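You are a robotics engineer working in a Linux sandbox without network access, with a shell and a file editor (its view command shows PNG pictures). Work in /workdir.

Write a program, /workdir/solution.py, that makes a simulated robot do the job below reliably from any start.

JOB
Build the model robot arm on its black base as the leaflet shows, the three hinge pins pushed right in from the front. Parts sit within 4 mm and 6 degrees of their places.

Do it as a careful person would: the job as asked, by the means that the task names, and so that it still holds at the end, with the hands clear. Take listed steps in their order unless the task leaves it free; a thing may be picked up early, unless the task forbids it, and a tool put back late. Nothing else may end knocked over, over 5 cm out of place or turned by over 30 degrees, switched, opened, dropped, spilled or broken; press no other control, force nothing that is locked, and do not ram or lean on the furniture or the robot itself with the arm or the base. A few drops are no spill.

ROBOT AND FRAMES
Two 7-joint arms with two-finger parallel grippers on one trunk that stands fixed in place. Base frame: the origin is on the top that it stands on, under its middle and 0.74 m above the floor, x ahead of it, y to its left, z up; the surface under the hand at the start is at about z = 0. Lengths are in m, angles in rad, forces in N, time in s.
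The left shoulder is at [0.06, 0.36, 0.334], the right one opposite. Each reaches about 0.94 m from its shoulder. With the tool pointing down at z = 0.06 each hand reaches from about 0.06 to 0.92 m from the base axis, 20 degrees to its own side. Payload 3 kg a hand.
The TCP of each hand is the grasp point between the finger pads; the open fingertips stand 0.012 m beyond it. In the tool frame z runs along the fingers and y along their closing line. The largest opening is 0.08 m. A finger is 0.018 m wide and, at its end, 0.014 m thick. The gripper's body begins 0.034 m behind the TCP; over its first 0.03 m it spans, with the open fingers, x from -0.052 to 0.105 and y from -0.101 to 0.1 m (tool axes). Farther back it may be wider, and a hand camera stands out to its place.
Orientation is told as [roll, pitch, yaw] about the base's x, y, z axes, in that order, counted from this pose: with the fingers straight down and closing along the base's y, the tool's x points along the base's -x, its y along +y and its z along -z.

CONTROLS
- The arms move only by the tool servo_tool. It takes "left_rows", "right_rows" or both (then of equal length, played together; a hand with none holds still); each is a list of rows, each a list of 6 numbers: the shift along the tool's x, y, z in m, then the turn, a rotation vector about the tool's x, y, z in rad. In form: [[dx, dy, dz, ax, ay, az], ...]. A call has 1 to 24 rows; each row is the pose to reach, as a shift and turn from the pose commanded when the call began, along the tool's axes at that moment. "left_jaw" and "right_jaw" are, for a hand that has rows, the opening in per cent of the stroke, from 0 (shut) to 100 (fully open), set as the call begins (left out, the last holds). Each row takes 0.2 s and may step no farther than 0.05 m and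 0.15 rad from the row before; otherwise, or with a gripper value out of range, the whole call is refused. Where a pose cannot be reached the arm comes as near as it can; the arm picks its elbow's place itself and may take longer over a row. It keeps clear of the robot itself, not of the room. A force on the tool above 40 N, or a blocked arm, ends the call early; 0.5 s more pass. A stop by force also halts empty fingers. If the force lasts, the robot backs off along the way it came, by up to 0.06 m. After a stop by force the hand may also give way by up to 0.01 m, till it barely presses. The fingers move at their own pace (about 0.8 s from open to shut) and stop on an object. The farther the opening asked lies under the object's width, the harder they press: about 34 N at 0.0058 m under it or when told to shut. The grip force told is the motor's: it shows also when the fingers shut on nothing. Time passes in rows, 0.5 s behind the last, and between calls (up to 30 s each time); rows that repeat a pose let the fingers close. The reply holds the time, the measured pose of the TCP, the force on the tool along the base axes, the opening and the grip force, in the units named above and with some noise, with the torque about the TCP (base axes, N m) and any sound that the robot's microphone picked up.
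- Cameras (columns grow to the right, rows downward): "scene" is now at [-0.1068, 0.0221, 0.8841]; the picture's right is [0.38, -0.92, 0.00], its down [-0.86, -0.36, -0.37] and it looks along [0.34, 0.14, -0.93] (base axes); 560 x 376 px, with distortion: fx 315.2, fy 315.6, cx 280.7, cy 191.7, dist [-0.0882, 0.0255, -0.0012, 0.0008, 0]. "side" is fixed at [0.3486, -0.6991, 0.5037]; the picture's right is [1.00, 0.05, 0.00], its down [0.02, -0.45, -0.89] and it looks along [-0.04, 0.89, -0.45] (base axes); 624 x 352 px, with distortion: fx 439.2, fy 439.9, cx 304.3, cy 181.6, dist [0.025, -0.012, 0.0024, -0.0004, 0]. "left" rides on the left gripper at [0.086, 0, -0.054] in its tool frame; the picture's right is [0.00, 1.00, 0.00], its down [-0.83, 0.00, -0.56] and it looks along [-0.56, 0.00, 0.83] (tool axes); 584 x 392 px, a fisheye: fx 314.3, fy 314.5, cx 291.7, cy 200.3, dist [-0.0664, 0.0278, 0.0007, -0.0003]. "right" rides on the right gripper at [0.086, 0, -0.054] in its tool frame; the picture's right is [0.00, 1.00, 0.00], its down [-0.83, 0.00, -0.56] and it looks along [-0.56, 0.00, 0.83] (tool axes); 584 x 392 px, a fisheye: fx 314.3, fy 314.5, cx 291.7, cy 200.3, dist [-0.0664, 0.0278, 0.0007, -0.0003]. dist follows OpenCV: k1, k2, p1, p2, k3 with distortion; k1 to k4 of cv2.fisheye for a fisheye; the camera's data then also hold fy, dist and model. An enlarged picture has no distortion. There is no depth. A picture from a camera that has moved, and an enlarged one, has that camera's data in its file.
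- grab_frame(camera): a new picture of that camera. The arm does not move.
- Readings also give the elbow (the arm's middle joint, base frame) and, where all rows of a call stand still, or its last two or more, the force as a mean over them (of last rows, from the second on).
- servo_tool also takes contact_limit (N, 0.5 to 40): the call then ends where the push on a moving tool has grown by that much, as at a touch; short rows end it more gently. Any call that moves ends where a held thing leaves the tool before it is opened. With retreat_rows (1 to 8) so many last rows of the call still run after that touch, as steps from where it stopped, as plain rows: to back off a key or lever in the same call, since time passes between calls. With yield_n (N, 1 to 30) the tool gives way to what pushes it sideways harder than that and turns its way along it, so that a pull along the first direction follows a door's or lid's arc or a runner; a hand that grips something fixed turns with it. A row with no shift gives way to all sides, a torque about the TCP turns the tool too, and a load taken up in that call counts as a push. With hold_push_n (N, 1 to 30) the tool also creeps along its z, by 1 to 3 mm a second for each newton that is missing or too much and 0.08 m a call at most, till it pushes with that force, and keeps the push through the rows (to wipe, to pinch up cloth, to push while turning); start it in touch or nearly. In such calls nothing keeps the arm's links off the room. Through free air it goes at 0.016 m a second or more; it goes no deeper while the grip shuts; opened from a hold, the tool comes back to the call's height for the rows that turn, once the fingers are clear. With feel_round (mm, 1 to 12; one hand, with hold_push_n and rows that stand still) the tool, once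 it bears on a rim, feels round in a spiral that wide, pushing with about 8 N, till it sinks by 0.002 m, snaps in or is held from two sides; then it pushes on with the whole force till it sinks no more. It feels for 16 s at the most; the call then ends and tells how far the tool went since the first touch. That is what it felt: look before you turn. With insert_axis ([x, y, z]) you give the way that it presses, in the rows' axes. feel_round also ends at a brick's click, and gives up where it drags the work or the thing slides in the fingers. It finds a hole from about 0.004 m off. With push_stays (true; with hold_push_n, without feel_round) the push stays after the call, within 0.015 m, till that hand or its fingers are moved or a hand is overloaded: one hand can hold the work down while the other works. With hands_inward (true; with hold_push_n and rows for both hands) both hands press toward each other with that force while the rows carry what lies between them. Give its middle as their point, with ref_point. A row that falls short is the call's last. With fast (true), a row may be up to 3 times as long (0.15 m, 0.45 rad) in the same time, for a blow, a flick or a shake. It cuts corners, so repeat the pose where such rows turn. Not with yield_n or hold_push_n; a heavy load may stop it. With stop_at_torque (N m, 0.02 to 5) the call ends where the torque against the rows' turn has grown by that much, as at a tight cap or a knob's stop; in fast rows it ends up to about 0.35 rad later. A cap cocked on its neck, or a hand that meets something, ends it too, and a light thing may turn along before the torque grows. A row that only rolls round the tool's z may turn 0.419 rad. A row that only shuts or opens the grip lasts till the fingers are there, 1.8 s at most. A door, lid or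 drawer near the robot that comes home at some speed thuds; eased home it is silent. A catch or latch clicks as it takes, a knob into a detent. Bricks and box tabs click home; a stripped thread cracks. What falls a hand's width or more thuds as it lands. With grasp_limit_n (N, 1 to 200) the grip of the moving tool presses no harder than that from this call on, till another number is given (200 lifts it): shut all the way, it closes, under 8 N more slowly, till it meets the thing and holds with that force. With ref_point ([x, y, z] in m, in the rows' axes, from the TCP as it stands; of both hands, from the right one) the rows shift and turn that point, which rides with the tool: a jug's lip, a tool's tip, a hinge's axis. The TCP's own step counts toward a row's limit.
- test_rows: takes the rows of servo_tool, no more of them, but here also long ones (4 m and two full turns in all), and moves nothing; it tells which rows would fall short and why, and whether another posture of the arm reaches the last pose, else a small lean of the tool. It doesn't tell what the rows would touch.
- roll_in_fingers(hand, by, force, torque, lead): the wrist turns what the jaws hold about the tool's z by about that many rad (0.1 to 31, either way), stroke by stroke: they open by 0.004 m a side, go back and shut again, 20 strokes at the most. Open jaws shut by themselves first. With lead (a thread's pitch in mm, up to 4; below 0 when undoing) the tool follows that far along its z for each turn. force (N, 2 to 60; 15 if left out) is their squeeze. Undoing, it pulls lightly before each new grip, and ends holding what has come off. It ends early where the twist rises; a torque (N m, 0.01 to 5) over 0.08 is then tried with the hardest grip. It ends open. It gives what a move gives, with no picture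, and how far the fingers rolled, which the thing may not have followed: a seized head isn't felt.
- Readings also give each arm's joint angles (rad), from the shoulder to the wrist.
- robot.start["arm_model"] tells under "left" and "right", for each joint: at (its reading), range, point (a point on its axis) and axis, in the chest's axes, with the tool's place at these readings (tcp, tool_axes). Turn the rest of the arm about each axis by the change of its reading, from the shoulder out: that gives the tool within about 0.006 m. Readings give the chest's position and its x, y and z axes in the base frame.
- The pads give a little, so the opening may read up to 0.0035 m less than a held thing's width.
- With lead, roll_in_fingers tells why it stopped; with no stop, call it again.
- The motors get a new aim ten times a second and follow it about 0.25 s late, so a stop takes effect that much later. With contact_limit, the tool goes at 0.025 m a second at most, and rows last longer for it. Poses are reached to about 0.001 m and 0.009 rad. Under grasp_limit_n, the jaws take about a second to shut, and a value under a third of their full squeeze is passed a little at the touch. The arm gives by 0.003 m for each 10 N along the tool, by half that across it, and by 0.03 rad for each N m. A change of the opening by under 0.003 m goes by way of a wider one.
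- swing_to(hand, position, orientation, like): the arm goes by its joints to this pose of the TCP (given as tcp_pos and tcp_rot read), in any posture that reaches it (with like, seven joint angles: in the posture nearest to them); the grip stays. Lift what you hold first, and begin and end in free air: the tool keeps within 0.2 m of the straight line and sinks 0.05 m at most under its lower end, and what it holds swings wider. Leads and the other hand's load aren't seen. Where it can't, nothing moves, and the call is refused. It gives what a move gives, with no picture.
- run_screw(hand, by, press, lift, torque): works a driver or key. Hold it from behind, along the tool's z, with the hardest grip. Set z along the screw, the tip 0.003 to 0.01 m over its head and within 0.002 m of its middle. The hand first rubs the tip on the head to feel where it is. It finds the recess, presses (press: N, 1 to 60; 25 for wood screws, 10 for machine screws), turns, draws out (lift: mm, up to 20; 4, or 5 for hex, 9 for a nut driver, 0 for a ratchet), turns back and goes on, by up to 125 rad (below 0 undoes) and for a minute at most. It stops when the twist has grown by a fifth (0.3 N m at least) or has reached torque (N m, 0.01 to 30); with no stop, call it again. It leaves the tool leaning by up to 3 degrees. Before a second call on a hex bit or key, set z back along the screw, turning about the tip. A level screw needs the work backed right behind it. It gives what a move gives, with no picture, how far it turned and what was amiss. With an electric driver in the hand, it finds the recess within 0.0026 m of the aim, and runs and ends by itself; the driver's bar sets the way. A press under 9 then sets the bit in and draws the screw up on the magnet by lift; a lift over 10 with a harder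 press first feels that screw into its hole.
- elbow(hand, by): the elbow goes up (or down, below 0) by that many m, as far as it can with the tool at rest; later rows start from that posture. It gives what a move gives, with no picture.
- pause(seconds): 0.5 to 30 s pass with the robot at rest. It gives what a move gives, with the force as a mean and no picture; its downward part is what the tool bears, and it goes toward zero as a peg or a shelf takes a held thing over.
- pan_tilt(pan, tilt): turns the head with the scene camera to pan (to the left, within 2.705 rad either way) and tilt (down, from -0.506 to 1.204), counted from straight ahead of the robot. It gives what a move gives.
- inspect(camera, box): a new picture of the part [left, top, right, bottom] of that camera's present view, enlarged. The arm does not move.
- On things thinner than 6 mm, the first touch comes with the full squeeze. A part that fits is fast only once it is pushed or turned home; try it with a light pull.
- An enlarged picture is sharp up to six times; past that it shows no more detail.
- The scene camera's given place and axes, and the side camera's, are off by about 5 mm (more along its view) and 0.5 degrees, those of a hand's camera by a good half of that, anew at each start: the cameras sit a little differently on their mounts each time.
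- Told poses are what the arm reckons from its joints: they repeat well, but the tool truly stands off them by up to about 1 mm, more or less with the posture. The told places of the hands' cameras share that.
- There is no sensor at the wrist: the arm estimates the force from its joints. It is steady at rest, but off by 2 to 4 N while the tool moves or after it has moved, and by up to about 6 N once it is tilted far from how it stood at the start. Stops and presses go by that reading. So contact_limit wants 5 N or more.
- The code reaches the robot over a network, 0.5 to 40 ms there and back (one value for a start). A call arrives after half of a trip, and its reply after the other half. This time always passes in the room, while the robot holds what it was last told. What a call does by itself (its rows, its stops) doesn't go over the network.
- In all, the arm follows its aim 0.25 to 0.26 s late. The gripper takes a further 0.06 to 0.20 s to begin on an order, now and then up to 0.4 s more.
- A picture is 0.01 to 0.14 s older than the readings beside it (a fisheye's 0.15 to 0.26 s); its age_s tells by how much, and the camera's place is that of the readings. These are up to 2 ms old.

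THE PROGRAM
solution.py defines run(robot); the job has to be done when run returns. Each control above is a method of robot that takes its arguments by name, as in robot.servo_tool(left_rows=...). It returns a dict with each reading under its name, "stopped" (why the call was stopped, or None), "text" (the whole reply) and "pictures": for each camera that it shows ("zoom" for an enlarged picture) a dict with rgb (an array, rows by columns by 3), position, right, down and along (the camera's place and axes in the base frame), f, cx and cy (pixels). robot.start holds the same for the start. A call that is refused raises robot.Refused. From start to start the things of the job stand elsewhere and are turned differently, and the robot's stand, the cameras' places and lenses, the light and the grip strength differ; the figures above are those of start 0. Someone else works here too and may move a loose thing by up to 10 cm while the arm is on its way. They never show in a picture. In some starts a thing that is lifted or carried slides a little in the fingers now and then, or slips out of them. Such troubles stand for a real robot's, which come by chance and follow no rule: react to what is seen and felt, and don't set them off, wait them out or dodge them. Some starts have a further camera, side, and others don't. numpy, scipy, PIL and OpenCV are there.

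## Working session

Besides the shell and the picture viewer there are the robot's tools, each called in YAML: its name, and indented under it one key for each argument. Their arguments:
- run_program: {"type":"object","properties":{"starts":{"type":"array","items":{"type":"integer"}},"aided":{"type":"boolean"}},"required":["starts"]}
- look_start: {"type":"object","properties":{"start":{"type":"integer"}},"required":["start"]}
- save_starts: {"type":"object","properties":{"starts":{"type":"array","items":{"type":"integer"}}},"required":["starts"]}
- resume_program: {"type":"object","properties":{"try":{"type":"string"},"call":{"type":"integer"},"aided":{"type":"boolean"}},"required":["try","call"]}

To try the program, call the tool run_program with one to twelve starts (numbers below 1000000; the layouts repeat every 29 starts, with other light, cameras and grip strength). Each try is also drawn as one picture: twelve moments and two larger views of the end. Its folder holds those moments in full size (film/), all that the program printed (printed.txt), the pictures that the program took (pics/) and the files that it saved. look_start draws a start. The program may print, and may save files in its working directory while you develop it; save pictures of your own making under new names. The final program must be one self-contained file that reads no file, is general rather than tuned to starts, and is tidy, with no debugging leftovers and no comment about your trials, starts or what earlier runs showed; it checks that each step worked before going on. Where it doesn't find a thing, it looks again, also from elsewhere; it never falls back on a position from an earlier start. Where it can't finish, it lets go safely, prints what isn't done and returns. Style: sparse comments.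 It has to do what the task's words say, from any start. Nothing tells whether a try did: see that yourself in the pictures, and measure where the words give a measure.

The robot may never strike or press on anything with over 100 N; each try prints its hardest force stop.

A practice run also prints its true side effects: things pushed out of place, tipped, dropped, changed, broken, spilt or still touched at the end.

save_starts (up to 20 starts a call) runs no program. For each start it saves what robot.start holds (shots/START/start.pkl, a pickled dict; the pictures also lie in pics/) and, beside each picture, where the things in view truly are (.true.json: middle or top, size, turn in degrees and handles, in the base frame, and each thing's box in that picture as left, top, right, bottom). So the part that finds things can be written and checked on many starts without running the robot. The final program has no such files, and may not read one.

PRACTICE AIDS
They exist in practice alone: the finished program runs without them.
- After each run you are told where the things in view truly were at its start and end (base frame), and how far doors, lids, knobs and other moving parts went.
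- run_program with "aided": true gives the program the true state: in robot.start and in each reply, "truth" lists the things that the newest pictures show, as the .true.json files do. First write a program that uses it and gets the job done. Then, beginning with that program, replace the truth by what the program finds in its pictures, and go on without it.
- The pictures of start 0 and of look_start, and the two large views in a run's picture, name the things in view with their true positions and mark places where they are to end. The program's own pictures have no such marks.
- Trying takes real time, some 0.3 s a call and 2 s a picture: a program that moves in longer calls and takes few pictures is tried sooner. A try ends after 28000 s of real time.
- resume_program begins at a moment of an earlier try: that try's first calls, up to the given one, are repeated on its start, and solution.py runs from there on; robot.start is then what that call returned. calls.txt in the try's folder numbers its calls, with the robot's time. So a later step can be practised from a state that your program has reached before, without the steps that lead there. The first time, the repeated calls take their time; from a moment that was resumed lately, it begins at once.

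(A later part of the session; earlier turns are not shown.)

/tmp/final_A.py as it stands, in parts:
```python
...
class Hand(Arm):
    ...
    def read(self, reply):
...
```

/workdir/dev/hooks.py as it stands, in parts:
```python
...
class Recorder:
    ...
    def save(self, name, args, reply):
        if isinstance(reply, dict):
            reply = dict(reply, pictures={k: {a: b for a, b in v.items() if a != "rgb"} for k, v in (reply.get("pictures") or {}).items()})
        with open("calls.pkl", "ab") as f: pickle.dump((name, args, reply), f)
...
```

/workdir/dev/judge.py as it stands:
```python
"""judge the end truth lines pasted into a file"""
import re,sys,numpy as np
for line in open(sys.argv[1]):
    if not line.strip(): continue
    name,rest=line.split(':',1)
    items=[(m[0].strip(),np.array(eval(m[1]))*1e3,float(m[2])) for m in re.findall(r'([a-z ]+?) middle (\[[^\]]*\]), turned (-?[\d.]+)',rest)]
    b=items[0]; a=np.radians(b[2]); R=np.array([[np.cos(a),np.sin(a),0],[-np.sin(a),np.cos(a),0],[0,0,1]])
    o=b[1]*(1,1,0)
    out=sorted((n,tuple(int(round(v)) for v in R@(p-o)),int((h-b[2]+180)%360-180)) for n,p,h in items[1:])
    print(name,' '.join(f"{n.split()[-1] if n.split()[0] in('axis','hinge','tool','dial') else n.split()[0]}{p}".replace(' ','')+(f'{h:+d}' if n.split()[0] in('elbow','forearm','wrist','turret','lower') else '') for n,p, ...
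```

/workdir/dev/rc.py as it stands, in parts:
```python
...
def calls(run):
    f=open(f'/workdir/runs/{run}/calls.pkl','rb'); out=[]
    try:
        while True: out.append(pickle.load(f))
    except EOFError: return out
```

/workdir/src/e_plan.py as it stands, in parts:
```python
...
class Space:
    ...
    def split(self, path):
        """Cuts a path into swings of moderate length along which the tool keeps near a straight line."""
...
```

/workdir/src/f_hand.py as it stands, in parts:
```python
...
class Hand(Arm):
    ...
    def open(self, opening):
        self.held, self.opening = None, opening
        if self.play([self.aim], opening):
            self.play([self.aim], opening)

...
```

```bash
cd /workdir; cat > /tmp/t41.txt <<'E'
1006: model base middle [0.303, 0.118, 0.032], turned -79.0 degrees; dial ring middle [0.304, 0.112, 0.041], turned -80.0 degrees; turret middle [0.304, 0.112, 0.081], turned 101.0 degrees; lower arm middle [0.304, 0.111, 0.127], turned 101.0 degrees; elbow housing middle [0.299, 0.133, 0.186], turned -79.0 degrees; forearm middle [0.313, 0.063, 0.198], turned -79.0 degrees; wrist housing middle [0.323, 0.008, 0.194], turned -79.0 degrees; hinge pin middle [0.298, 0.11, 0.158], turned -79.0 degrees; hinge pin middle [0.298, 0.111, 0.096], turned -78.0 degrees; hinge pin middle [0.314, 0.026, 0.195], turned -79.0 degrees; axis motor middle [0.294, 0.162, 0.208], turned -32.0 degrees; axis motor middle [0.294, 0.163, 0.028], turned -38.0 degrees; axis motor middle [0.304, 0.108, 0.24], turned -174.0 degrees; tool flange middle [0.327, -0.01, 0.205], turned -87.0 degrees; stylus middle [0.327, -0.01, 0.198], turned -48.0 degrees
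1007: model base middle [0.324, 0.134, 0.032], turned 15.0 degrees; dial ring middle [0.33, 0.135, 0.041], turned -164.0 degrees; turret middle [0.33, 0.136, 0.081], turned 16.0 degrees; lower arm middle [0.331, 0.136, 0.127], turned 16.0 degrees; elbow housing middle [0.31, 0.13, 0.186], turned 16.0 degrees; forearm middle [0.378, 0.15, 0.198], turned 16.0 degrees; wrist housing middle [0.432, 0.166, 0.194], turned 16.0 degrees; hinge pin middle [0.332, 0.131, 0.096], turned 15.0 degrees; hinge pin middle [0.333, 0.132, 0.158], turned 15.0 degrees; hinge pin middle [0.415, 0.156, 0.195], turned 16.0 degrees; axis motor middle [0.282, 0.123, 0.208], turned -24.0 degrees; axis motor middle [0.334, 0.138, 0.24], turned 68.0 degrees; axis motor middle [0.28, 0.122, 0.028], turned -49.0 degrees; tool flange middle [0.45, 0.171, 0.205], turned -18.0 degrees; stylus middle [0.449, 0.171, 0.198], turned -18.0 degrees
1008: model base middle [0.304, -0.029, 0.032], turned -80.0 degrees; dial ring middle [0.305, -0.035, 0.041], turned -170.0 degrees; turret middle [0.305, -0.035, 0.081], turned 101.0 degrees; lower arm middle [0.305, -0.035, 0.127], turned 101.0 degrees; elbow housing middle [0.301, -0.014, 0.186], turned -79.0 degrees; forearm middle [0.314, -0.083, 0.198], turned -79.0 degrees; wrist housing middle [0.326, -0.139, 0.195], turned -79.0 degrees; hinge pin middle [0.3, -0.036, 0.096], turned -79.0 degrees; hinge pin middle [0.3, -0.037, 0.158], turned -80.0 degrees; hinge pin middle [0.317, -0.12, 0.195], turned -80.0 degrees; axis motor middle [0.306, -0.038, 0.24], turned -36.0 degrees; axis motor middle [0.296, 0.016, 0.028], turned 173.0 degrees; axis motor middle [0.296, 0.015, 0.208], turned -33.0 degrees; tool flange middle [0.329, -0.157, 0.205], turned 170.0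 degrees; stylus middle [0.329, -0.156, 0.199], turned -136.0 degrees
1009: model base middle [0.249, 0.067, 0.032], turned 117.0 degrees; dial ring middle [0.246, 0.072, 0.041], turned 117.0 degrees; turret middle [0.246, 0.072, 0.081], turned 117.0 degrees; lower arm middle [0.246, 0.072, 0.127], turned 118.0 degrees; elbow housing middle [0.256, 0.053, 0.186], turned 118.0 degrees; forearm middle [0.223, 0.116, 0.198], turned 118.0 degrees; wrist housing middle [0.196, 0.166, 0.194], turned 118.0 degrees; hinge pin middle [0.25, 0.075, 0.158], turned 118.0 degrees; hinge pin middle [0.21, 0.15, 0.195], turned 117.0 degrees; hinge pin middle [0.251, 0.074, 0.096], turned 117.0 degrees; axis motor middle [0.269, 0.027, 0.208], turned 38.0 degrees; axis motor middle [0.244, 0.075, 0.24], turned -26.0 degrees; axis motor middle [0.269, 0.025, 0.028], turned -123.0 degrees; tool flange middle [0.188, 0.182, 0.205], turned 166.0 degrees; stylus middle [0.188, 0.181, 0.198], turned -94.0 degrees
1010: model base middle [0.319, 0.009, 0.032], turned 92.0 degrees; dial ring middle [0.318, 0.015, 0.041], turned 91.0 degrees; turret middle [0.318, 0.015, 0.081], turned 92.0 degrees; lower arm middle [0.318, 0.016, 0.127], turned -87.0 degrees; elbow housing middle [0.32, -0.006, 0.186], turned 93.0 degrees; forearm middle [0.316, 0.065, 0.198], turned 93.0 degrees; wrist housing middle [0.313, 0.122, 0.194], turned 93.0 degrees; hinge pin middle [0.324, 0.016, 0.096], turned 92.0 degrees; hinge pin middle [0.324, 0.017, 0.158], turned 93.0 degrees; hinge pin middle [0.319, 0.102, 0.195], turned 92.0 degrees; axis motor middle [0.32, -0.037, 0.028], turned -44.0 degrees; axis motor middle [0.321, -0.035, 0.208], turned -51.0 degrees; axis motor middle [0.318, 0.019, 0.24], turned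 -131.0 degrees; tool flange middle [0.311, 0.14, 0.205], turned -98.0 degrees; stylus middle [0.311, 0.139, 0.198], turned 26.0 degrees
1011: model base middle [0.332, 0.169, 0.032], turned 130.0 degrees; dial ring middle [0.328, 0.173, 0.041], turned 41.0 degrees; turret middle [0.328, 0.173, 0.081], turned -49.0 degrees; lower arm middle [0.328, 0.174, 0.127], turned 131.0 degrees; elbow housing middle [0.342, 0.157, 0.186], turned 131.0 degrees; forearm middle [0.295, 0.21, 0.198], turned 132.0 degrees; wrist housing middle [0.257, 0.252, 0.195], turned 132.0 degrees; hinge pin middle [0.332, 0.177, 0.096], turned 131.0 degrees; hinge pin middle [0.331, 0.177, 0.158], turned 131.0 degrees; hinge pin middle [0.274, 0.241, 0.196], turned 132.0 degrees; axis motor middle [0.362, 0.134, 0.028], turned -98.0 degrees; axis motor middle [0.326, 0.175, 0.24], turned -148.0 degrees; axis motor middle [0.361, 0.135, 0.208], turned -80.0 degrees; tool flange middle [0.244, 0.265, 0.206], turned -68.0 degrees; stylus middle [0.244, 0.265, 0.199], turned -123.0 degrees
E
python dev/judge.py /tmp/t41.txt; ls runs/041_start1010/pics | wc -l; ls runs/041_start1010/pics | tail -8; ls runs/041_start1010/film; cat runs/041_start1010/printed.txt | cut -c1-200
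```

```text
1006 motor(-46,0,28) motor(-45,0,208) motor(10,-1,240) ring(6,0,41) elbow(-15,-1,186)+0 forearm(56,-1,198)+0 pin(6,-6,96) pin(7,-6,158) pin(92,-7,195) lower(7,0,127)-180 stylus(130,-1,198) flange(130,-1,205) turret(6,0,81)-180 wrist(112,-1,194)+0
1007 motor(-46,0,28) motor(-43,0,208) motor(11,1,240) ring(6,-1,41) elbow(-15,0,186)+1 forearm(56,1,198)+1 pin(7,-5,96) pin(8,-4,158) pin(94,-2,195) lower(7,0,127)+1 stylus(130,3,198) flange(131,3,205) turret(6,0,81)+1 wrist(113,3,194)+1
1008 motor(-46,0,28) motor(-45,0,208) motor(9,0,240) ring(6,0,41) elbow(-15,0,186)+1 forearm(55,0,198)+1 pin(6,-5,96) pin(7,-5,158) pin(92,-3,195) lower(6,0,127)-179 stylus(129,3,199) flange(130,2,205) turret(6,0,81)-179 wrist(112,3,195)+1
1009 motor(-47,1,28) motor(-45,0,208) motor(9,1,240) ring(6,0,41) elbow(-16,0,186)+1 forearm(55,1,198)+1 pin(5,-5,96) pin(7,-5,158) pin(92,-3,195) lower(6,0,127)+1 stylus(129,3,198) flange(130,2,205) turret(6,0,81)+0 wrist(112,2,194)+1
1010 motor(-46,1,28) motor(-44,0,208) motor(10,1,240) ring(6,1,41) elbow(-15,0,186)+1 forearm(56,1,198)+1 pin(7,-5,96) pin(8,-5,158) pin(93,-3,195) lower(7,1,127)-179 stylus(130,3,198) flange(131,3,205) turret(6,1,81)+0 wrist(113,2,194)+1
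1011 motor(-46,0,28) motor(-45,0,208) motor(8,1,240) ring(6,0,41) elbow(-16,0,186)+1 forearm(55,2,198)+2 pin(6,-5,96) pin(7,-4,158) pin(92,-2,196) lower(6,0,127)+1 stylus(130,6,199) flange(130,6,206) turret(6,0,81)-179 wrist(112,4,195)+2
488
952_zoom.json
952_zoom.png
953_zoom.json
953_zoom.png
954_zoom.json
954_zoom.png
958_zoom.json
958_zoom.png
00_0s.png
01_32s.png
02_105s.png
03_152s.png
04_212s.png
05_297s.png
06_461s.png
07_643s.png
08_794s.png
09_901s.png
10_1086s.png
11_1221s.png
Setback: the right arm was stopped: stopped (right hand): the held thing left the tool; the commanded pose is now the measured one
Setback: the wrist pin had to be pushed clear
```

```bash
cd /workdir; grep -il "click" runs/*/calls.txt runs/*/log.txt runs/*/printed.txt 2>/dev/null | head; head -c 600 runs/041_start1010/calls.txt
```

```text
1 1.6 s servo_tool
2 2.9 s servo_tool
3 4.2 s swing_to
4 6.0 s swing_to
5 7.1 s pan_tilt
6 7.1 s grab_frame
7 7.1 s inspect
8 7.2 s inspect
9 7.2 s inspect
10 7.3 s inspect
11 7.4 s inspect
12 7.4 s inspect
13 7.5 s inspect
14 7.5 s inspect
15 7.6 s inspect
16 7.6 s inspect
17 7.7 s inspect
18 7.7 s inspect
19 7.8 s inspect
20 7.8 s inspect
21 7.9 s inspect
22 10.6 s swing_to
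23 11.6 s pause
24 11.6 s grab_frame
25 11.6 s inspect
26 11.6 s inspect
27 11.7 s inspect
28 11.7 s inspect
29 11.8 s inspect
30 11.8 s inspect
31 13.7 s swing_to
32 14.7 s pause
33 14.7 s grab_frame
34 14.7 s inspect
35
```

View /workdir/runs/041_start1010/film.png

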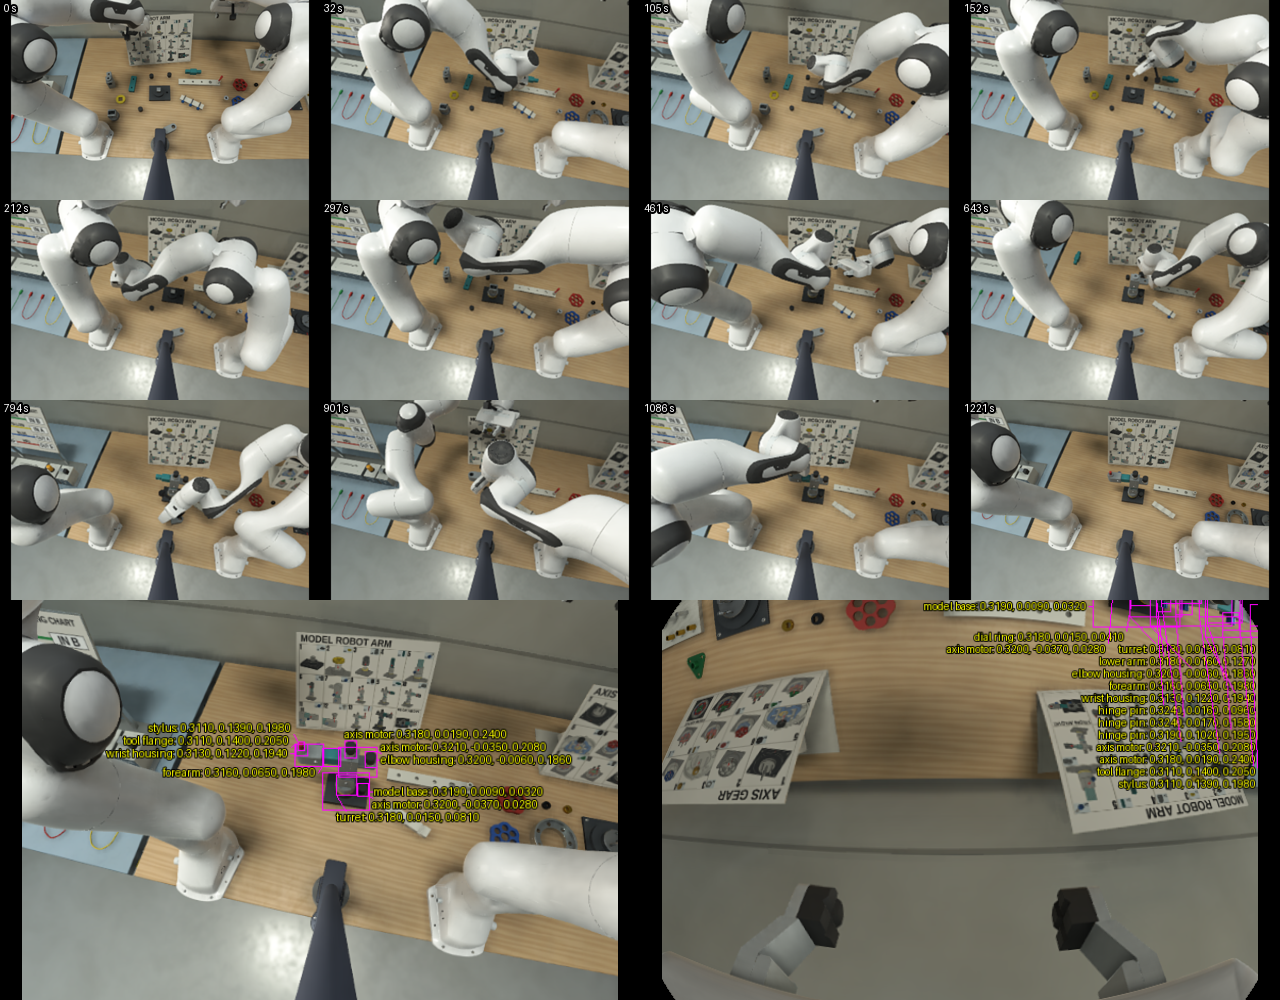

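```bash
cd /workdir; python - <<'E'
import glob,json,re,numpy as np
from PIL import Image,ImageDraw
runs=sorted(glob.glob('runs/04[01]_start*'))
W=260
for half in (0,1):
    M=Image.new('RGB',(W*6,W*6))
    for j,r in enumerate(runs[half*6:half*6+6]):
        fs=sorted(glob.glob(r+'/pics/*_zoom.png'),key=lambda f:int(f.split('/')[-1].split('_')[0]))
        fs=fs[-24:][::4]
        for i,f in enumerate(fs):
            im=Image.open(f).convert('RGB'); im.thumbnail((W,W)); ImageDraw.Draw(im).text((3,3),r[-4:]+' '+f.split('/')[-1][:-9],fill='yellow'); M.paste(im,(i*W,j*W))
    M.save(f'/tmp/end{half}.png')
E
```

```text
(no output)
```

View /tmp/end0.png

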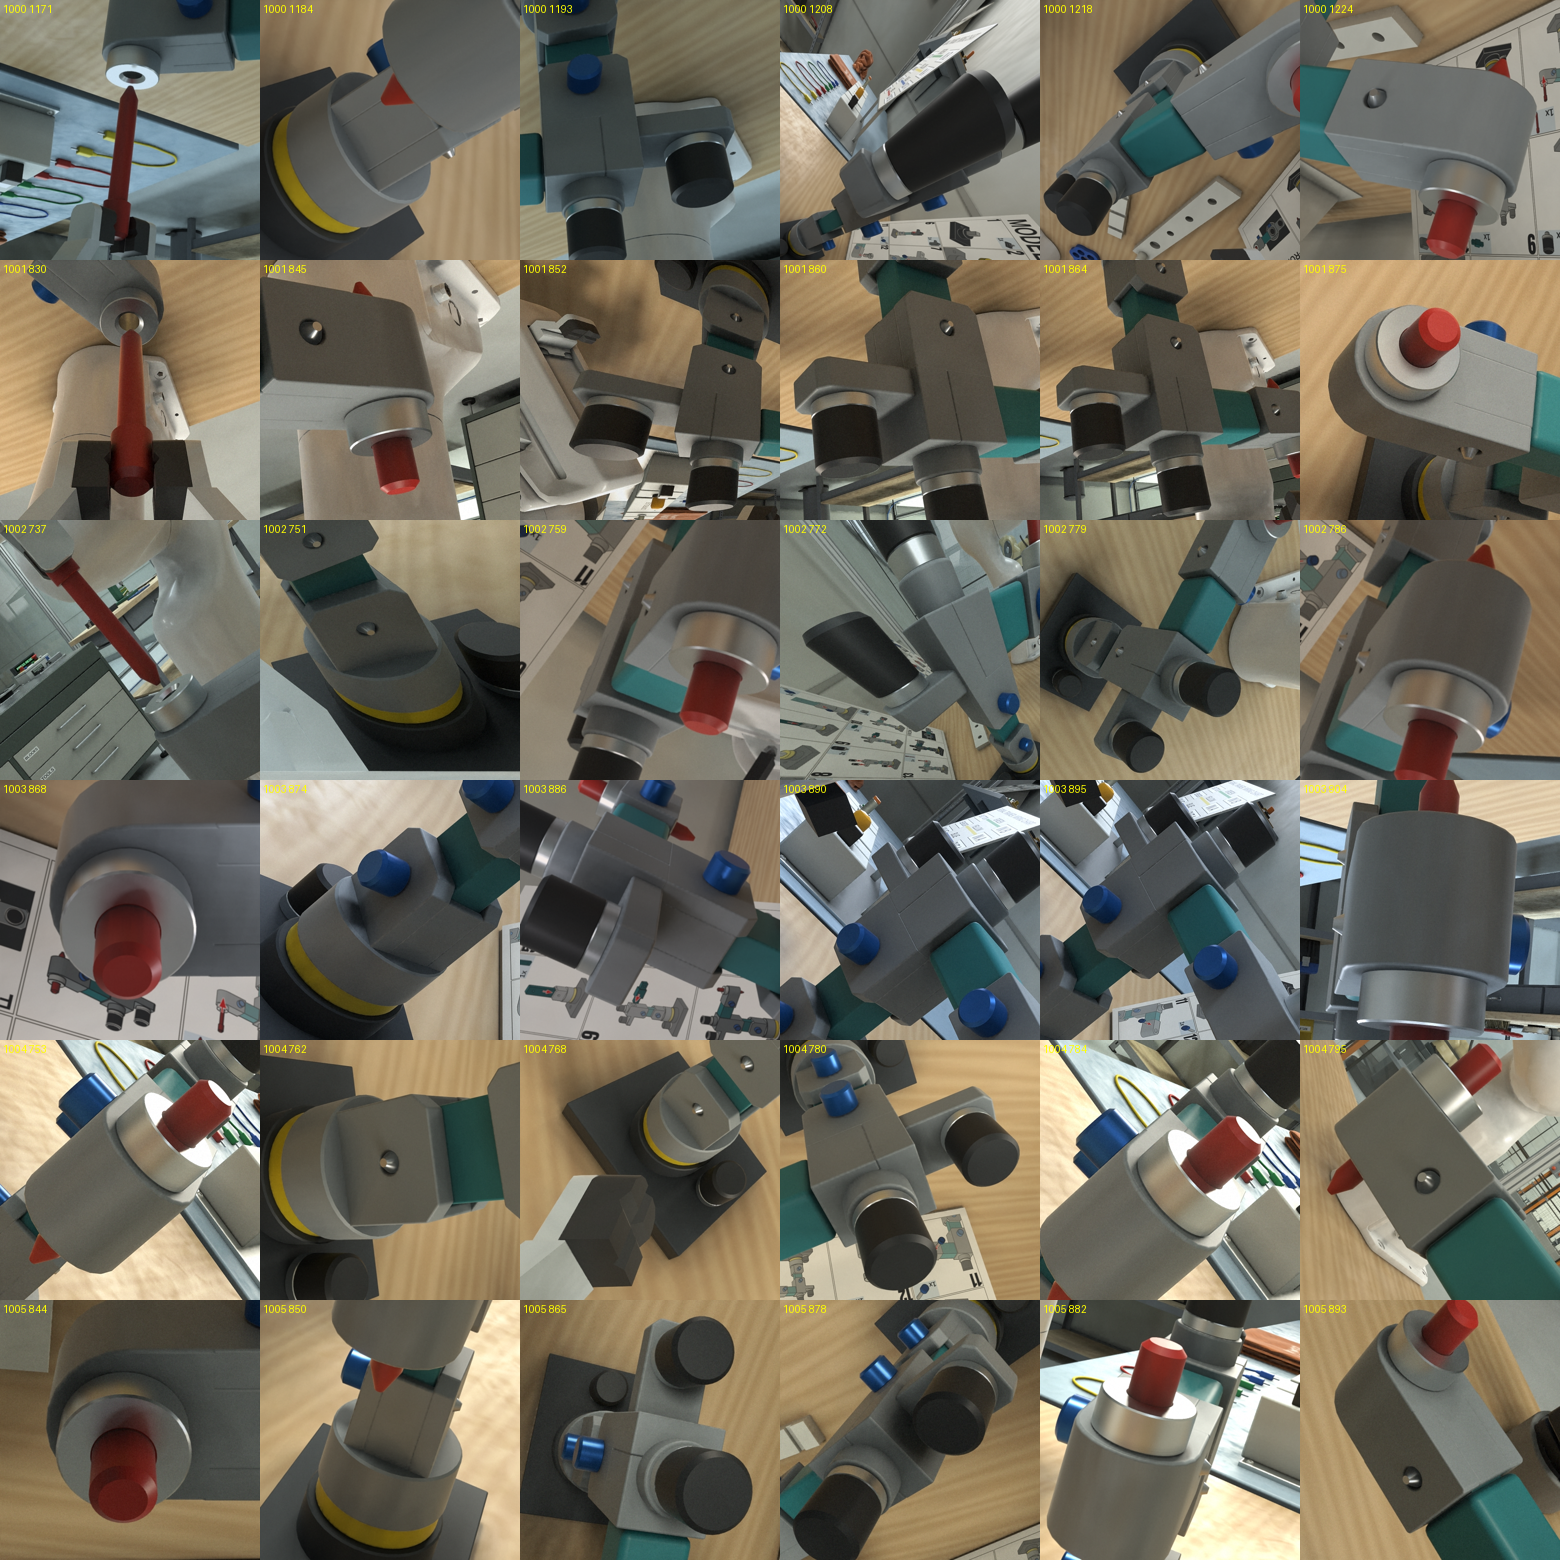

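View /tmp/end1.png

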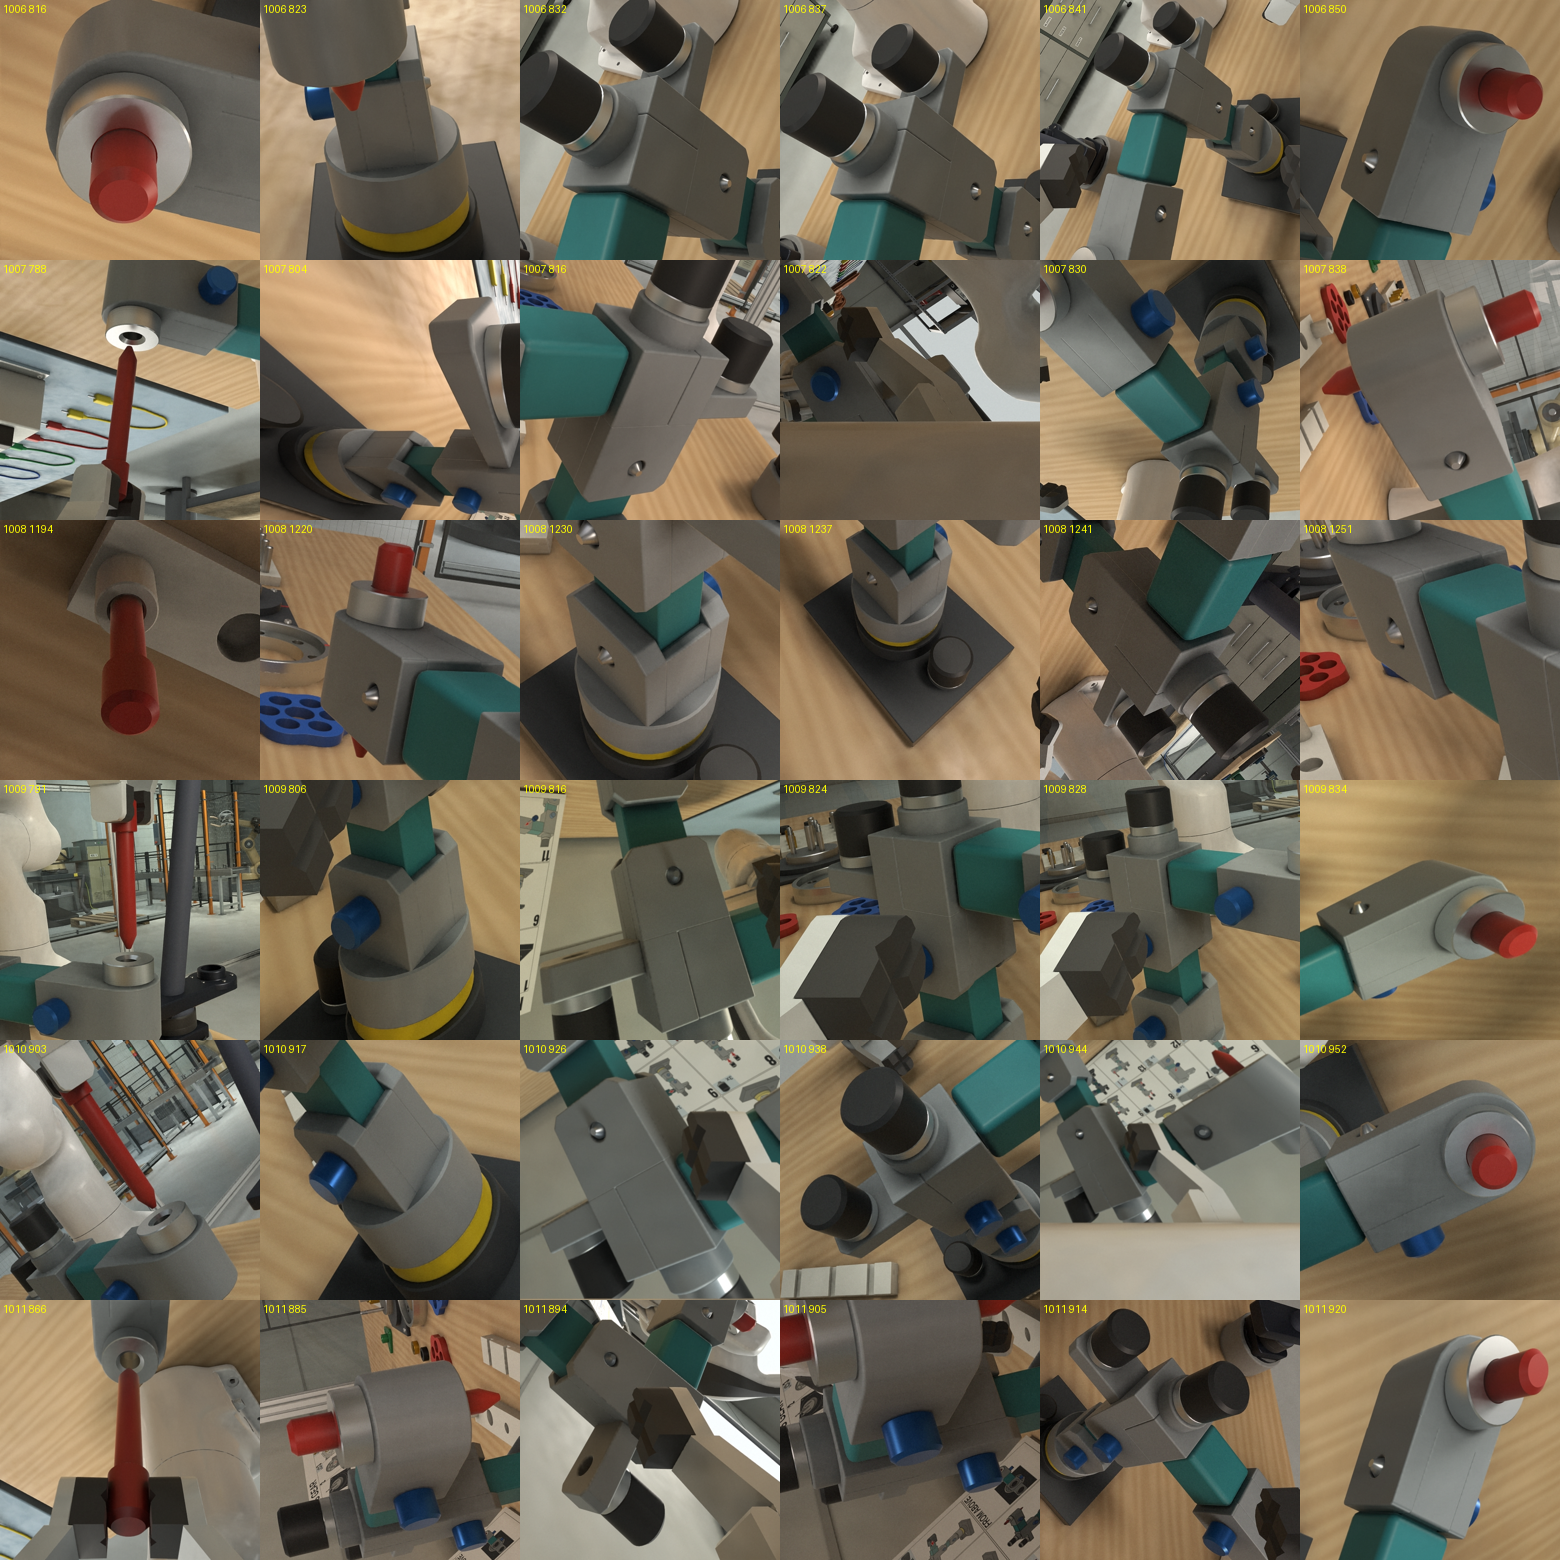

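```bash
cd /workdir; python - <<'E'
import glob,os,collections
d=collections.defaultdict(list)
for r in sorted(glob.glob('runs/0*_start*')):
    n=int(r[5:8]); s=int(r.split('start')[1])
    if n<24 or not os.path.exists(r+'/calls.txt'): continue
    c=sum(1 for _ in open(r+'/calls.txt')); p=open(r+'/printed.txt').read() if os.path.exists(r+'/printed.txt') else ''
    if c>400: d[s%29].append(f"{n}{'x' if 'Not done' in p or 'Traceback' in p else ''}")
for k in range(29): print(k,d[k],end='; ')
E
cmp solution.py /tmp/final_A.py && echo same
```

```text
0 ['27', '29']; 1 ['26', '27', '34x', '37x', '38x']; 2 ['27', '34']; 3 ['29']; 4 ['27x', '34']; 5 ['34x', '37x', '38x']; 6 ['30', '34']; 7 ['35']; 8 ['27', '35']; 9 ['30']; 10 ['29', '34', '37']; 11 ['35x', '37', '38']; 12 ['30']; 13 ['29']; 14 ['29x', '30', '40']; 15 ['35x', '37', '40']; 16 ['34', '40']; 17 ['30x', '34', '40']; 18 ['35', '40']; 19 ['35', '40']; 20 ['35x', '38', '41']; 21 ['35', '41']; 22 ['29x', '30', '41']; 23 ['37', '41']; 24 ['30', '41']; 25 ['38', '41']; 26 ['30']; 27 ['37']; 28 ['38x', '39x']; same
```

run_program:
  starts: [1012,1014,1015,1016,1020,1028]

```text
start 1012: the program ran to its end; ended at 670 s after 598 calls; force stops 0; side effects: none; picture: runs/042_start1012/film.png
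truly, at the start (base frame, m): model base middle [0.328, 0.13, 0.032], turned -100.0 degrees; dial ring middle [0.313, -0.019, 0.005], turned -106.0 degrees; turret middle [0.121, 0.148, 0.035], turned -161.0 degrees; lower arm middle [0.383, 0.282, 0.01], turned -82.0 degrees; elbow housing middle [0.211, 0.412, 0.045], turned 124.0 degrees; forearm middle [0.165, -0.031, 0.016], turned -112.0 degrees; wrist housing middle [0.189, -0.215, 0.018], turned 133.0 degrees; hinge pin middle [0.315, -0.131, 0.014], turned -75.0 degrees; hinge pin middle [0.328, -0.18, 0.014], turned -75.0 degrees; hinge pin middle [0.341, -0.228, 0.014], turned -75.0 degrees; axis motor middle [0.598, -0.31, 0.02], turned -159.0 degrees; axis motor middle [0.059, -0.143, 0.02], turned -27.0 degrees; axis motor middle [0.453, 0.182, 0.02], turned -109.0 degrees; tool flange middle [0.426, 0.011, 0.018], turned 1.0 degrees; stylus middle [0.415, -0.318, 0.046], turned -92.0 degrees; leaflet middle [0.634, 0.121, 0.133], turned -88.0 degrees
truly, at the end (base frame, m): model base middle [0.328, 0.13, 0.032], turned -100.0 degrees; dial ring middle [0.328, 0.124, 0.041], turned 170.0 degrees; turret middle [0.328, 0.124, 0.081], turned 80.0 degrees; lower arm middle [0.327, 0.124, 0.127], turned -100.0 degrees; elbow housing middle [0.555, 0.337, 0.02], turned 90.0 degrees; forearm middle [0.165, -0.031, 0.016], turned -112.0 degrees; wrist housing middle [0.46, 0.48, 0.018], turned 0.0 degrees; hinge pin middle [0.322, 0.125, 0.095], turned -100.0 degrees; hinge pin middle [0.328, -0.18, 0.014], turned -75.0 degrees; hinge pin middle [0.341, -0.227, 0.014], turned -75.0 degrees; axis motor middle [0.598, -0.31, 0.02], turned -159.0 degrees; axis motor middle [0.059, -0.143, 0.02], turned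 -27.0 degrees; axis motor middle [0.453, 0.182, 0.02], turned -109.0 degrees; tool flange middle [0.426, 0.011, 0.018], turned 1.0 degrees; stylus middle [0.415, -0.318, 0.046], turned -92.0 degrees
Setback: the left arm cannot follow its path
Setback: no way to fit the elbow housing
Setback: no way to fit the elbow housing
Setback: no way to fit the elbow housing
Setback: no way to fit the elbow housing
Setback: no way to fit the elbow housing
Setback: no way to fit the elbow housing
Setback: no way to fit the elbow housing
Setback: no way to fit the elbow housing
Setback: no way to fit the elbow housing
Setback: no way to fit the elbow housing
Setback: no way to fit the elbow housing
Not done: elbow housing
Not done: elbow pin
Not done: base motor
Not done: shelf motor
Not done: top motor
Not done: forearm
Not done: wrist housing
Not done: wrist pin
Not done: tool flange
Not done: stylus

start 1014: the program ran to its end; ended at 1030 s after 792 calls; force stops 0; side effects: none; picture: runs/042_start1014/film.png
truly, at the start (base frame, m): model base middle [0.315, 0.106, 0.032], turned -90.0 degrees; dial ring middle [0.387, 0.405, 0.005], turned -99.0 degrees; turret middle [0.196, 0.247, 0.035], turned 91.0 degrees; lower arm middle [0.338, 0.281, 0.01], turned -85.0 degrees; elbow housing middle [0.129, 0.037, 0.045], turned -87.0 degrees; forearm middle [0.1, -0.076, 0.016], turned 166.0 degrees; wrist housing middle [0.229, -0.177, 0.018], turned -124.0 degrees; hinge pin middle [0.315, -0.125, 0.014], turned -91.0 degrees; hinge pin middle [0.314, -0.176, 0.014], turned -91.0 degrees; hinge pin middle [0.313, -0.225, 0.014], turned -91.0 degrees; axis motor middle [0.404, 0.193, 0.02], turned -126.0 degrees; axis motor middle [0.263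, 0.211, 0.02], turned 51.0 degrees; axis motor middle [0.273, -0.034, 0.02], turned 76.0 degrees; tool flange middle [0.437, 0.003, 0.018], turned 145.0 degrees; stylus middle [0.391, -0.323, 0.046], turned -92.0 degrees; leaflet middle [0.622, 0.193, 0.133], turned -102.0 degrees
truly, at the end (base frame, m): model base middle [0.315, 0.106, 0.032], turned -90.0 degrees; dial ring middle [0.315, 0.1, 0.041], turned 0.0 degrees; turret middle [0.315, 0.1, 0.081], turned 90.0 degrees; lower arm middle [0.315, 0.1, 0.127], turned 90.0 degrees; elbow housing middle [0.315, 0.121, 0.186], turned -90.0 degrees; forearm middle [0.316, 0.051, 0.198], turned -89.0 degrees; wrist housing middle [0.317, -0.006, 0.195], turned -89.0 degrees; hinge pin middle [0.311, 0.014, 0.195], turned -89.0 degrees; hinge pin middle [0.31, 0.1, 0.096], turned -89.0 degrees; hinge pin middle [0.31, 0.099, 0.158], turned -88.0 degrees; axis motor middle [0.315, 0.151, 0.208], turned -53.0 degrees; axis motor middle [0.315, 0.097, 0.24], turned 85.0 degrees; axis motor middle [0.315, 0.152, 0.028], turned -62.0 degrees; tool flange middle [0.317, -0.024, 0.205], turned -140.0 degrees; stylus middle [0.317, -0.023, 0.199], turned -125.0 degrees
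Setback: the turret is not where it should be

start 1015: the program ran to its end; ended at 980 s after 757 calls; force stops 0; side effects: none; picture: runs/042_start1015/film.png
truly, at the start (base frame, m): model base middle [0.298, 0.176, 0.032], turned -122.0 degrees; dial ring middle [0.427, 0.341, 0.005], turned -165.0 degrees; turret middle [0.162, 0.505, 0.035], turned 41.0 degrees; lower arm middle [0.27, 0.358, 0.01], turned -86.0 degrees; elbow housing middle [0.286, 0.487, 0.045], turned -56.0 degrees; forearm middle [0.122, -0.168, 0.016], turned 112.0 degrees; wrist housing middle [0.088, 0.131, 0.018], turned 106.0 degrees; hinge pin middle [0.324, -0.006, 0.014], turned -74.0 degrees; hinge pin middle [0.339, -0.055, 0.014], turned -74.0 degrees; hinge pin middle [0.352, -0.102, 0.014], turned -74.0 degrees; axis motor middle [0.333, -0.189, 0.02], turned 30.0 degrees; axis motor middle [0.107, 0.22, 0.02], turned -47.0 degrees; axis motor middle [0.251, -0.043, 0.02], turned 31.0 degrees; tool flange middle [0.413, 0.126, 0.018], turned 53.0 degrees; stylus middle [0.453, -0.227, 0.046], turned -85.0 degrees; leaflet middle [0.621, 0.072, 0.133], turned -82.0 degrees
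truly, at the end (base frame, m): model base middle [0.298, 0.176, 0.032], turned -122.0 degrees; dial ring middle [0.295, 0.171, 0.041], turned -121.0 degrees; turret middle [0.295, 0.17, 0.081], turned -122.0 degrees; lower arm middle [0.294, 0.17, 0.127], turned -122.0 degrees; elbow housing middle [0.306, 0.188, 0.186], turned -122.0 degrees; forearm middle [0.269, 0.128, 0.198], turned -121.0 degrees; wrist housing middle [0.239, 0.079, 0.194], turned -121.0 degrees; hinge pin middle [0.29, 0.172, 0.158], turned -122.0 degrees; hinge pin middle [0.29, 0.173, 0.096], turned -120.0 degrees; hinge pin middle [0.245, 0.099, 0.195], turned -121.0 degrees; axis motor middle [0.321, 0.212, 0.208], turned 22.0 degrees; axis motor middle [0.292, 0.166, 0.241], turned -34.0 degrees; axis motor middle [0.322, 0.215, 0.028], turned 37.0 degrees; tool flange middle [0.23, 0.063, 0.204], turned 6.0 degrees; stylus middle [0.23, 0.064, 0.198], turned -73.0 degrees

start 1016: the program ran to its end; ended at 1056 s after 788 calls; force stops 0; side effects: none; picture: runs/042_start1016/film.png
truly, at the start (base frame, m): model base middle [0.326, -0.006, 0.032], turned -173.0 degrees; dial ring middle [0.301, 0.305, 0.005], turned -148.0 degrees; turret middle [0.165, 0.175, 0.035], turned -134.0 degrees; lower arm middle [0.366, 0.145, 0.01], turned -57.0 degrees; elbow housing middle [0.407, 0.265, 0.045], turned 140.0 degrees; forearm middle [0.158, 0.042, 0.016], turned 73.0 degrees; wrist housing middle [0.22, -0.312, 0.018], turned -133.0 degrees; hinge pin middle [0.298, -0.141, 0.014], turned -86.0 degrees; hinge pin middle [0.302, -0.192, 0.014], turned -85.0 degrees; hinge pin middle [0.305, -0.241, 0.014], turned -86.0 degrees; axis motor middle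 [0.268, 0.104, 0.02], turned 132.0 degrees; axis motor middle [0.493, -0.428, 0.02], turned -30.0 degrees; axis motor middle [0.256, -0.406, 0.02], turned -72.0 degrees; tool flange middle [0.401, -0.116, 0.018], turned 141.0 degrees; stylus middle [0.425, -0.423, 0.046], turned -82.0 degrees; leaflet middle [0.605, -0.114, 0.133], turned -101.0 degrees
truly, at the end (base frame, m): model base middle [0.326, -0.006, 0.032], turned -173.0 degrees; dial ring middle [0.32, -0.007, 0.041], turned -173.0 degrees; turret middle [0.319, -0.006, 0.081], turned 7.0 degrees; lower arm middle [0.319, -0.006, 0.127], turned 7.0 degrees; elbow housing middle [0.341, -0.004, 0.186], turned -173.0 degrees; forearm middle [0.271, -0.012, 0.198], turned -173.0 degrees; wrist housing middle [0.215, -0.02, 0.195], turned -173.0 degrees; hinge pin middle [0.319, -0.001, 0.095], turned -174.0 degrees; hinge pin middle [0.234, -0.012, 0.196], turned -173.0 degrees; hinge pin middle [0.318, -0.002, 0.158], turned -173.0 degrees; axis motor middle [0.371, -0.001, 0.028], turned 124.0 degrees; axis motor middle [0.37, -0.001, 0.208], turned -25.0 degrees; axis motor middle [0.317, -0.007, 0.24], turned 98.0 degrees; tool flange middle [0.197, -0.022, 0.206], turned 89.0 degrees; stylus middle [0.197, -0.022, 0.199], turned 32.0 degrees
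Setback: the left hand did not get through: stopped in row 8 (left hand): the held thing left the tool; the commanded pose is now the measured one

start 1020: the program ran to its end; ended at 1175 s after 899 calls; force stops 0; side effects: none; picture: runs/042_start1020/film.png
truly, at the start (base frame, m): model base middle [0.354, 0.21, 0.032], turned -19.0 degrees; dial ring middle [0.289, 0.491, 0.005], turned -42.0 degrees; turret middle [0.216, 0.388, 0.035], turned 97.0 degrees; lower arm middle [0.34, 0.336, 0.01], turned -97.0 degrees; elbow housing middle [0.38, 0.464, 0.045], turned -97.0 degrees; forearm middle [0.1, 0.1, 0.016], turned -139.0 degrees; wrist housing middle [0.119, -0.19, 0.018], turned -83.0 degrees; hinge pin middle [0.293, 0.085, 0.014], turned -72.0 degrees; hinge pin middle [0.309, 0.037, 0.014], turned -72.0 degrees; hinge pin middle [0.325, -0.01, 0.014], turned -72.0 degrees; axis motor middle [0.41, 0.096, 0.02], turned 45.0 degrees; axis motor middle [0.517, -0.107, 0.02], turned -18.0 degrees; axis motor middle [0.516, -0.159, 0.02], turned 118.0 degrees; tool flange middle [0.225, 0.07, 0.018], turned 42.0 degrees; stylus middle [0.409, -0.218, 0.046], turned -88.0 degrees; leaflet middle [0.563, 0.289, 0.133], turned -93.0 degrees
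truly, at the end (base frame, m): model base middle [0.354, 0.21, 0.032], turned -19.0 degrees; dial ring middle [0.359, 0.208, 0.041], turned -110.0 degrees; turret middle [0.36, 0.208, 0.081], turned -19.0 degrees; lower arm middle [0.36, 0.208, 0.127], turned 161.0 degrees; elbow housing middle [0.34, 0.214, 0.186], turned -19.0 degrees; forearm middle [0.407, 0.191, 0.198], turned -19.0 degrees; wrist housing middle [0.461, 0.173, 0.194], turned -19.0 degrees; hinge pin middle [0.358, 0.203, 0.096], turned -21.0 degrees; hinge pin middle [0.44, 0.175, 0.195], turned -20.0 degrees; hinge pin middle [0.359, 0.203, 0.158], turned -19.0 degrees; axis motor middle [0.364, 0.206, 0.241], turned -116.0 degrees; axis motor middle [0.311, 0.226, 0.028], turned -146.0 degrees; axis motor middle [0.313, 0.224, 0.208], turned -160.0 degrees; tool flange middle [0.478, 0.167, 0.204], turned -21.0 degrees; stylus middle [0.477, 0.167, 0.198], turned -153.0 degrees
Setback: the left arm was stopped: stopped (left hand): the held thing left the tool; the commanded pose is now the measured one
Setback: the right hand did not get through: stopped in row 8 (right hand): the held thing left the tool; the commanded pose is now the measured one
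Setback: the forearm is not where it should be

start 1028: the program ran to its end; ended at 1027 s after 767 calls; force stops 0; side effects: none; picture: runs/042_start1028/film.png
truly, at the start (base frame, m): model base middle [0.268, 0.049, 0.032], turned -115.0 degrees; dial ring middle [0.101, -0.021, 0.005], turned -134.0 degrees; turret middle [0.209, 0.281, 0.035], turned 160.0 degrees; lower arm middle [0.276, 0.187, 0.01], turned -113.0 degrees; elbow housing middle [0.352, 0.332, 0.045], turned -102.0 degrees; forearm middle [0.116, -0.165, 0.016], turned -159.0 degrees; wrist housing middle [0.439, -0.248, 0.018], turned -147.0 degrees; hinge pin middle [0.284, -0.128, 0.014], turned -92.0 degrees; hinge pin middle [0.282, -0.179, 0.014], turned -92.0 degrees; hinge pin middle [0.28, -0.228, 0.014], turned -92.0 degrees; axis motor middle [0.1, 0.092, 0.02], turned -91.0 degrees; axis motor middle [0.151, -0.244, 0.02], turned 124.0 degrees; axis motor middle [0.279, -0.305, 0.02], turned -177.0 degrees; tool flange middle [0.208, -0.327, 0.018], turned 77.0 degrees; stylus middle [0.352, -0.344, 0.046], turned -89.0 degrees; leaflet middle [0.566, 0.031, 0.133], turned -93.0 degrees
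truly, at the end (base frame, m): model base middle [0.268, 0.049, 0.032], turned -115.0 degrees; dial ring middle [0.265, 0.044, 0.041], turned -114.0 degrees; turret middle [0.265, 0.044, 0.081], turned -114.0 degrees; lower arm middle [0.265, 0.044, 0.127], turned 66.0 degrees; elbow housing middle [0.274, 0.064, 0.186], turned -114.0 degrees; forearm middle [0.246, -0.001, 0.198], turned -113.0 degrees; wrist housing middle [0.223, -0.053, 0.195], turned -113.0 degrees; hinge pin middle [0.261, 0.046, 0.095], turned -114.0 degrees; hinge pin middle [0.26, 0.045, 0.158], turned -114.0 degrees; hinge pin middle [0.226, -0.033, 0.196], turned -114.0 degrees; axis motor middle [0.287, 0.091, 0.028], turned -53.0 degrees; axis motor middle [0.264, 0.041, 0.24], turned -74.0 degrees; axis motor middle [0.286, 0.09, 0.208], turned -109.0 degrees; tool flange middle [0.216, -0.07, 0.205], turned -125.0 degrees; stylus middle [0.216, -0.07, 0.199], turned -69.0 degrees
Setback: the lower arm is not where it should be
```

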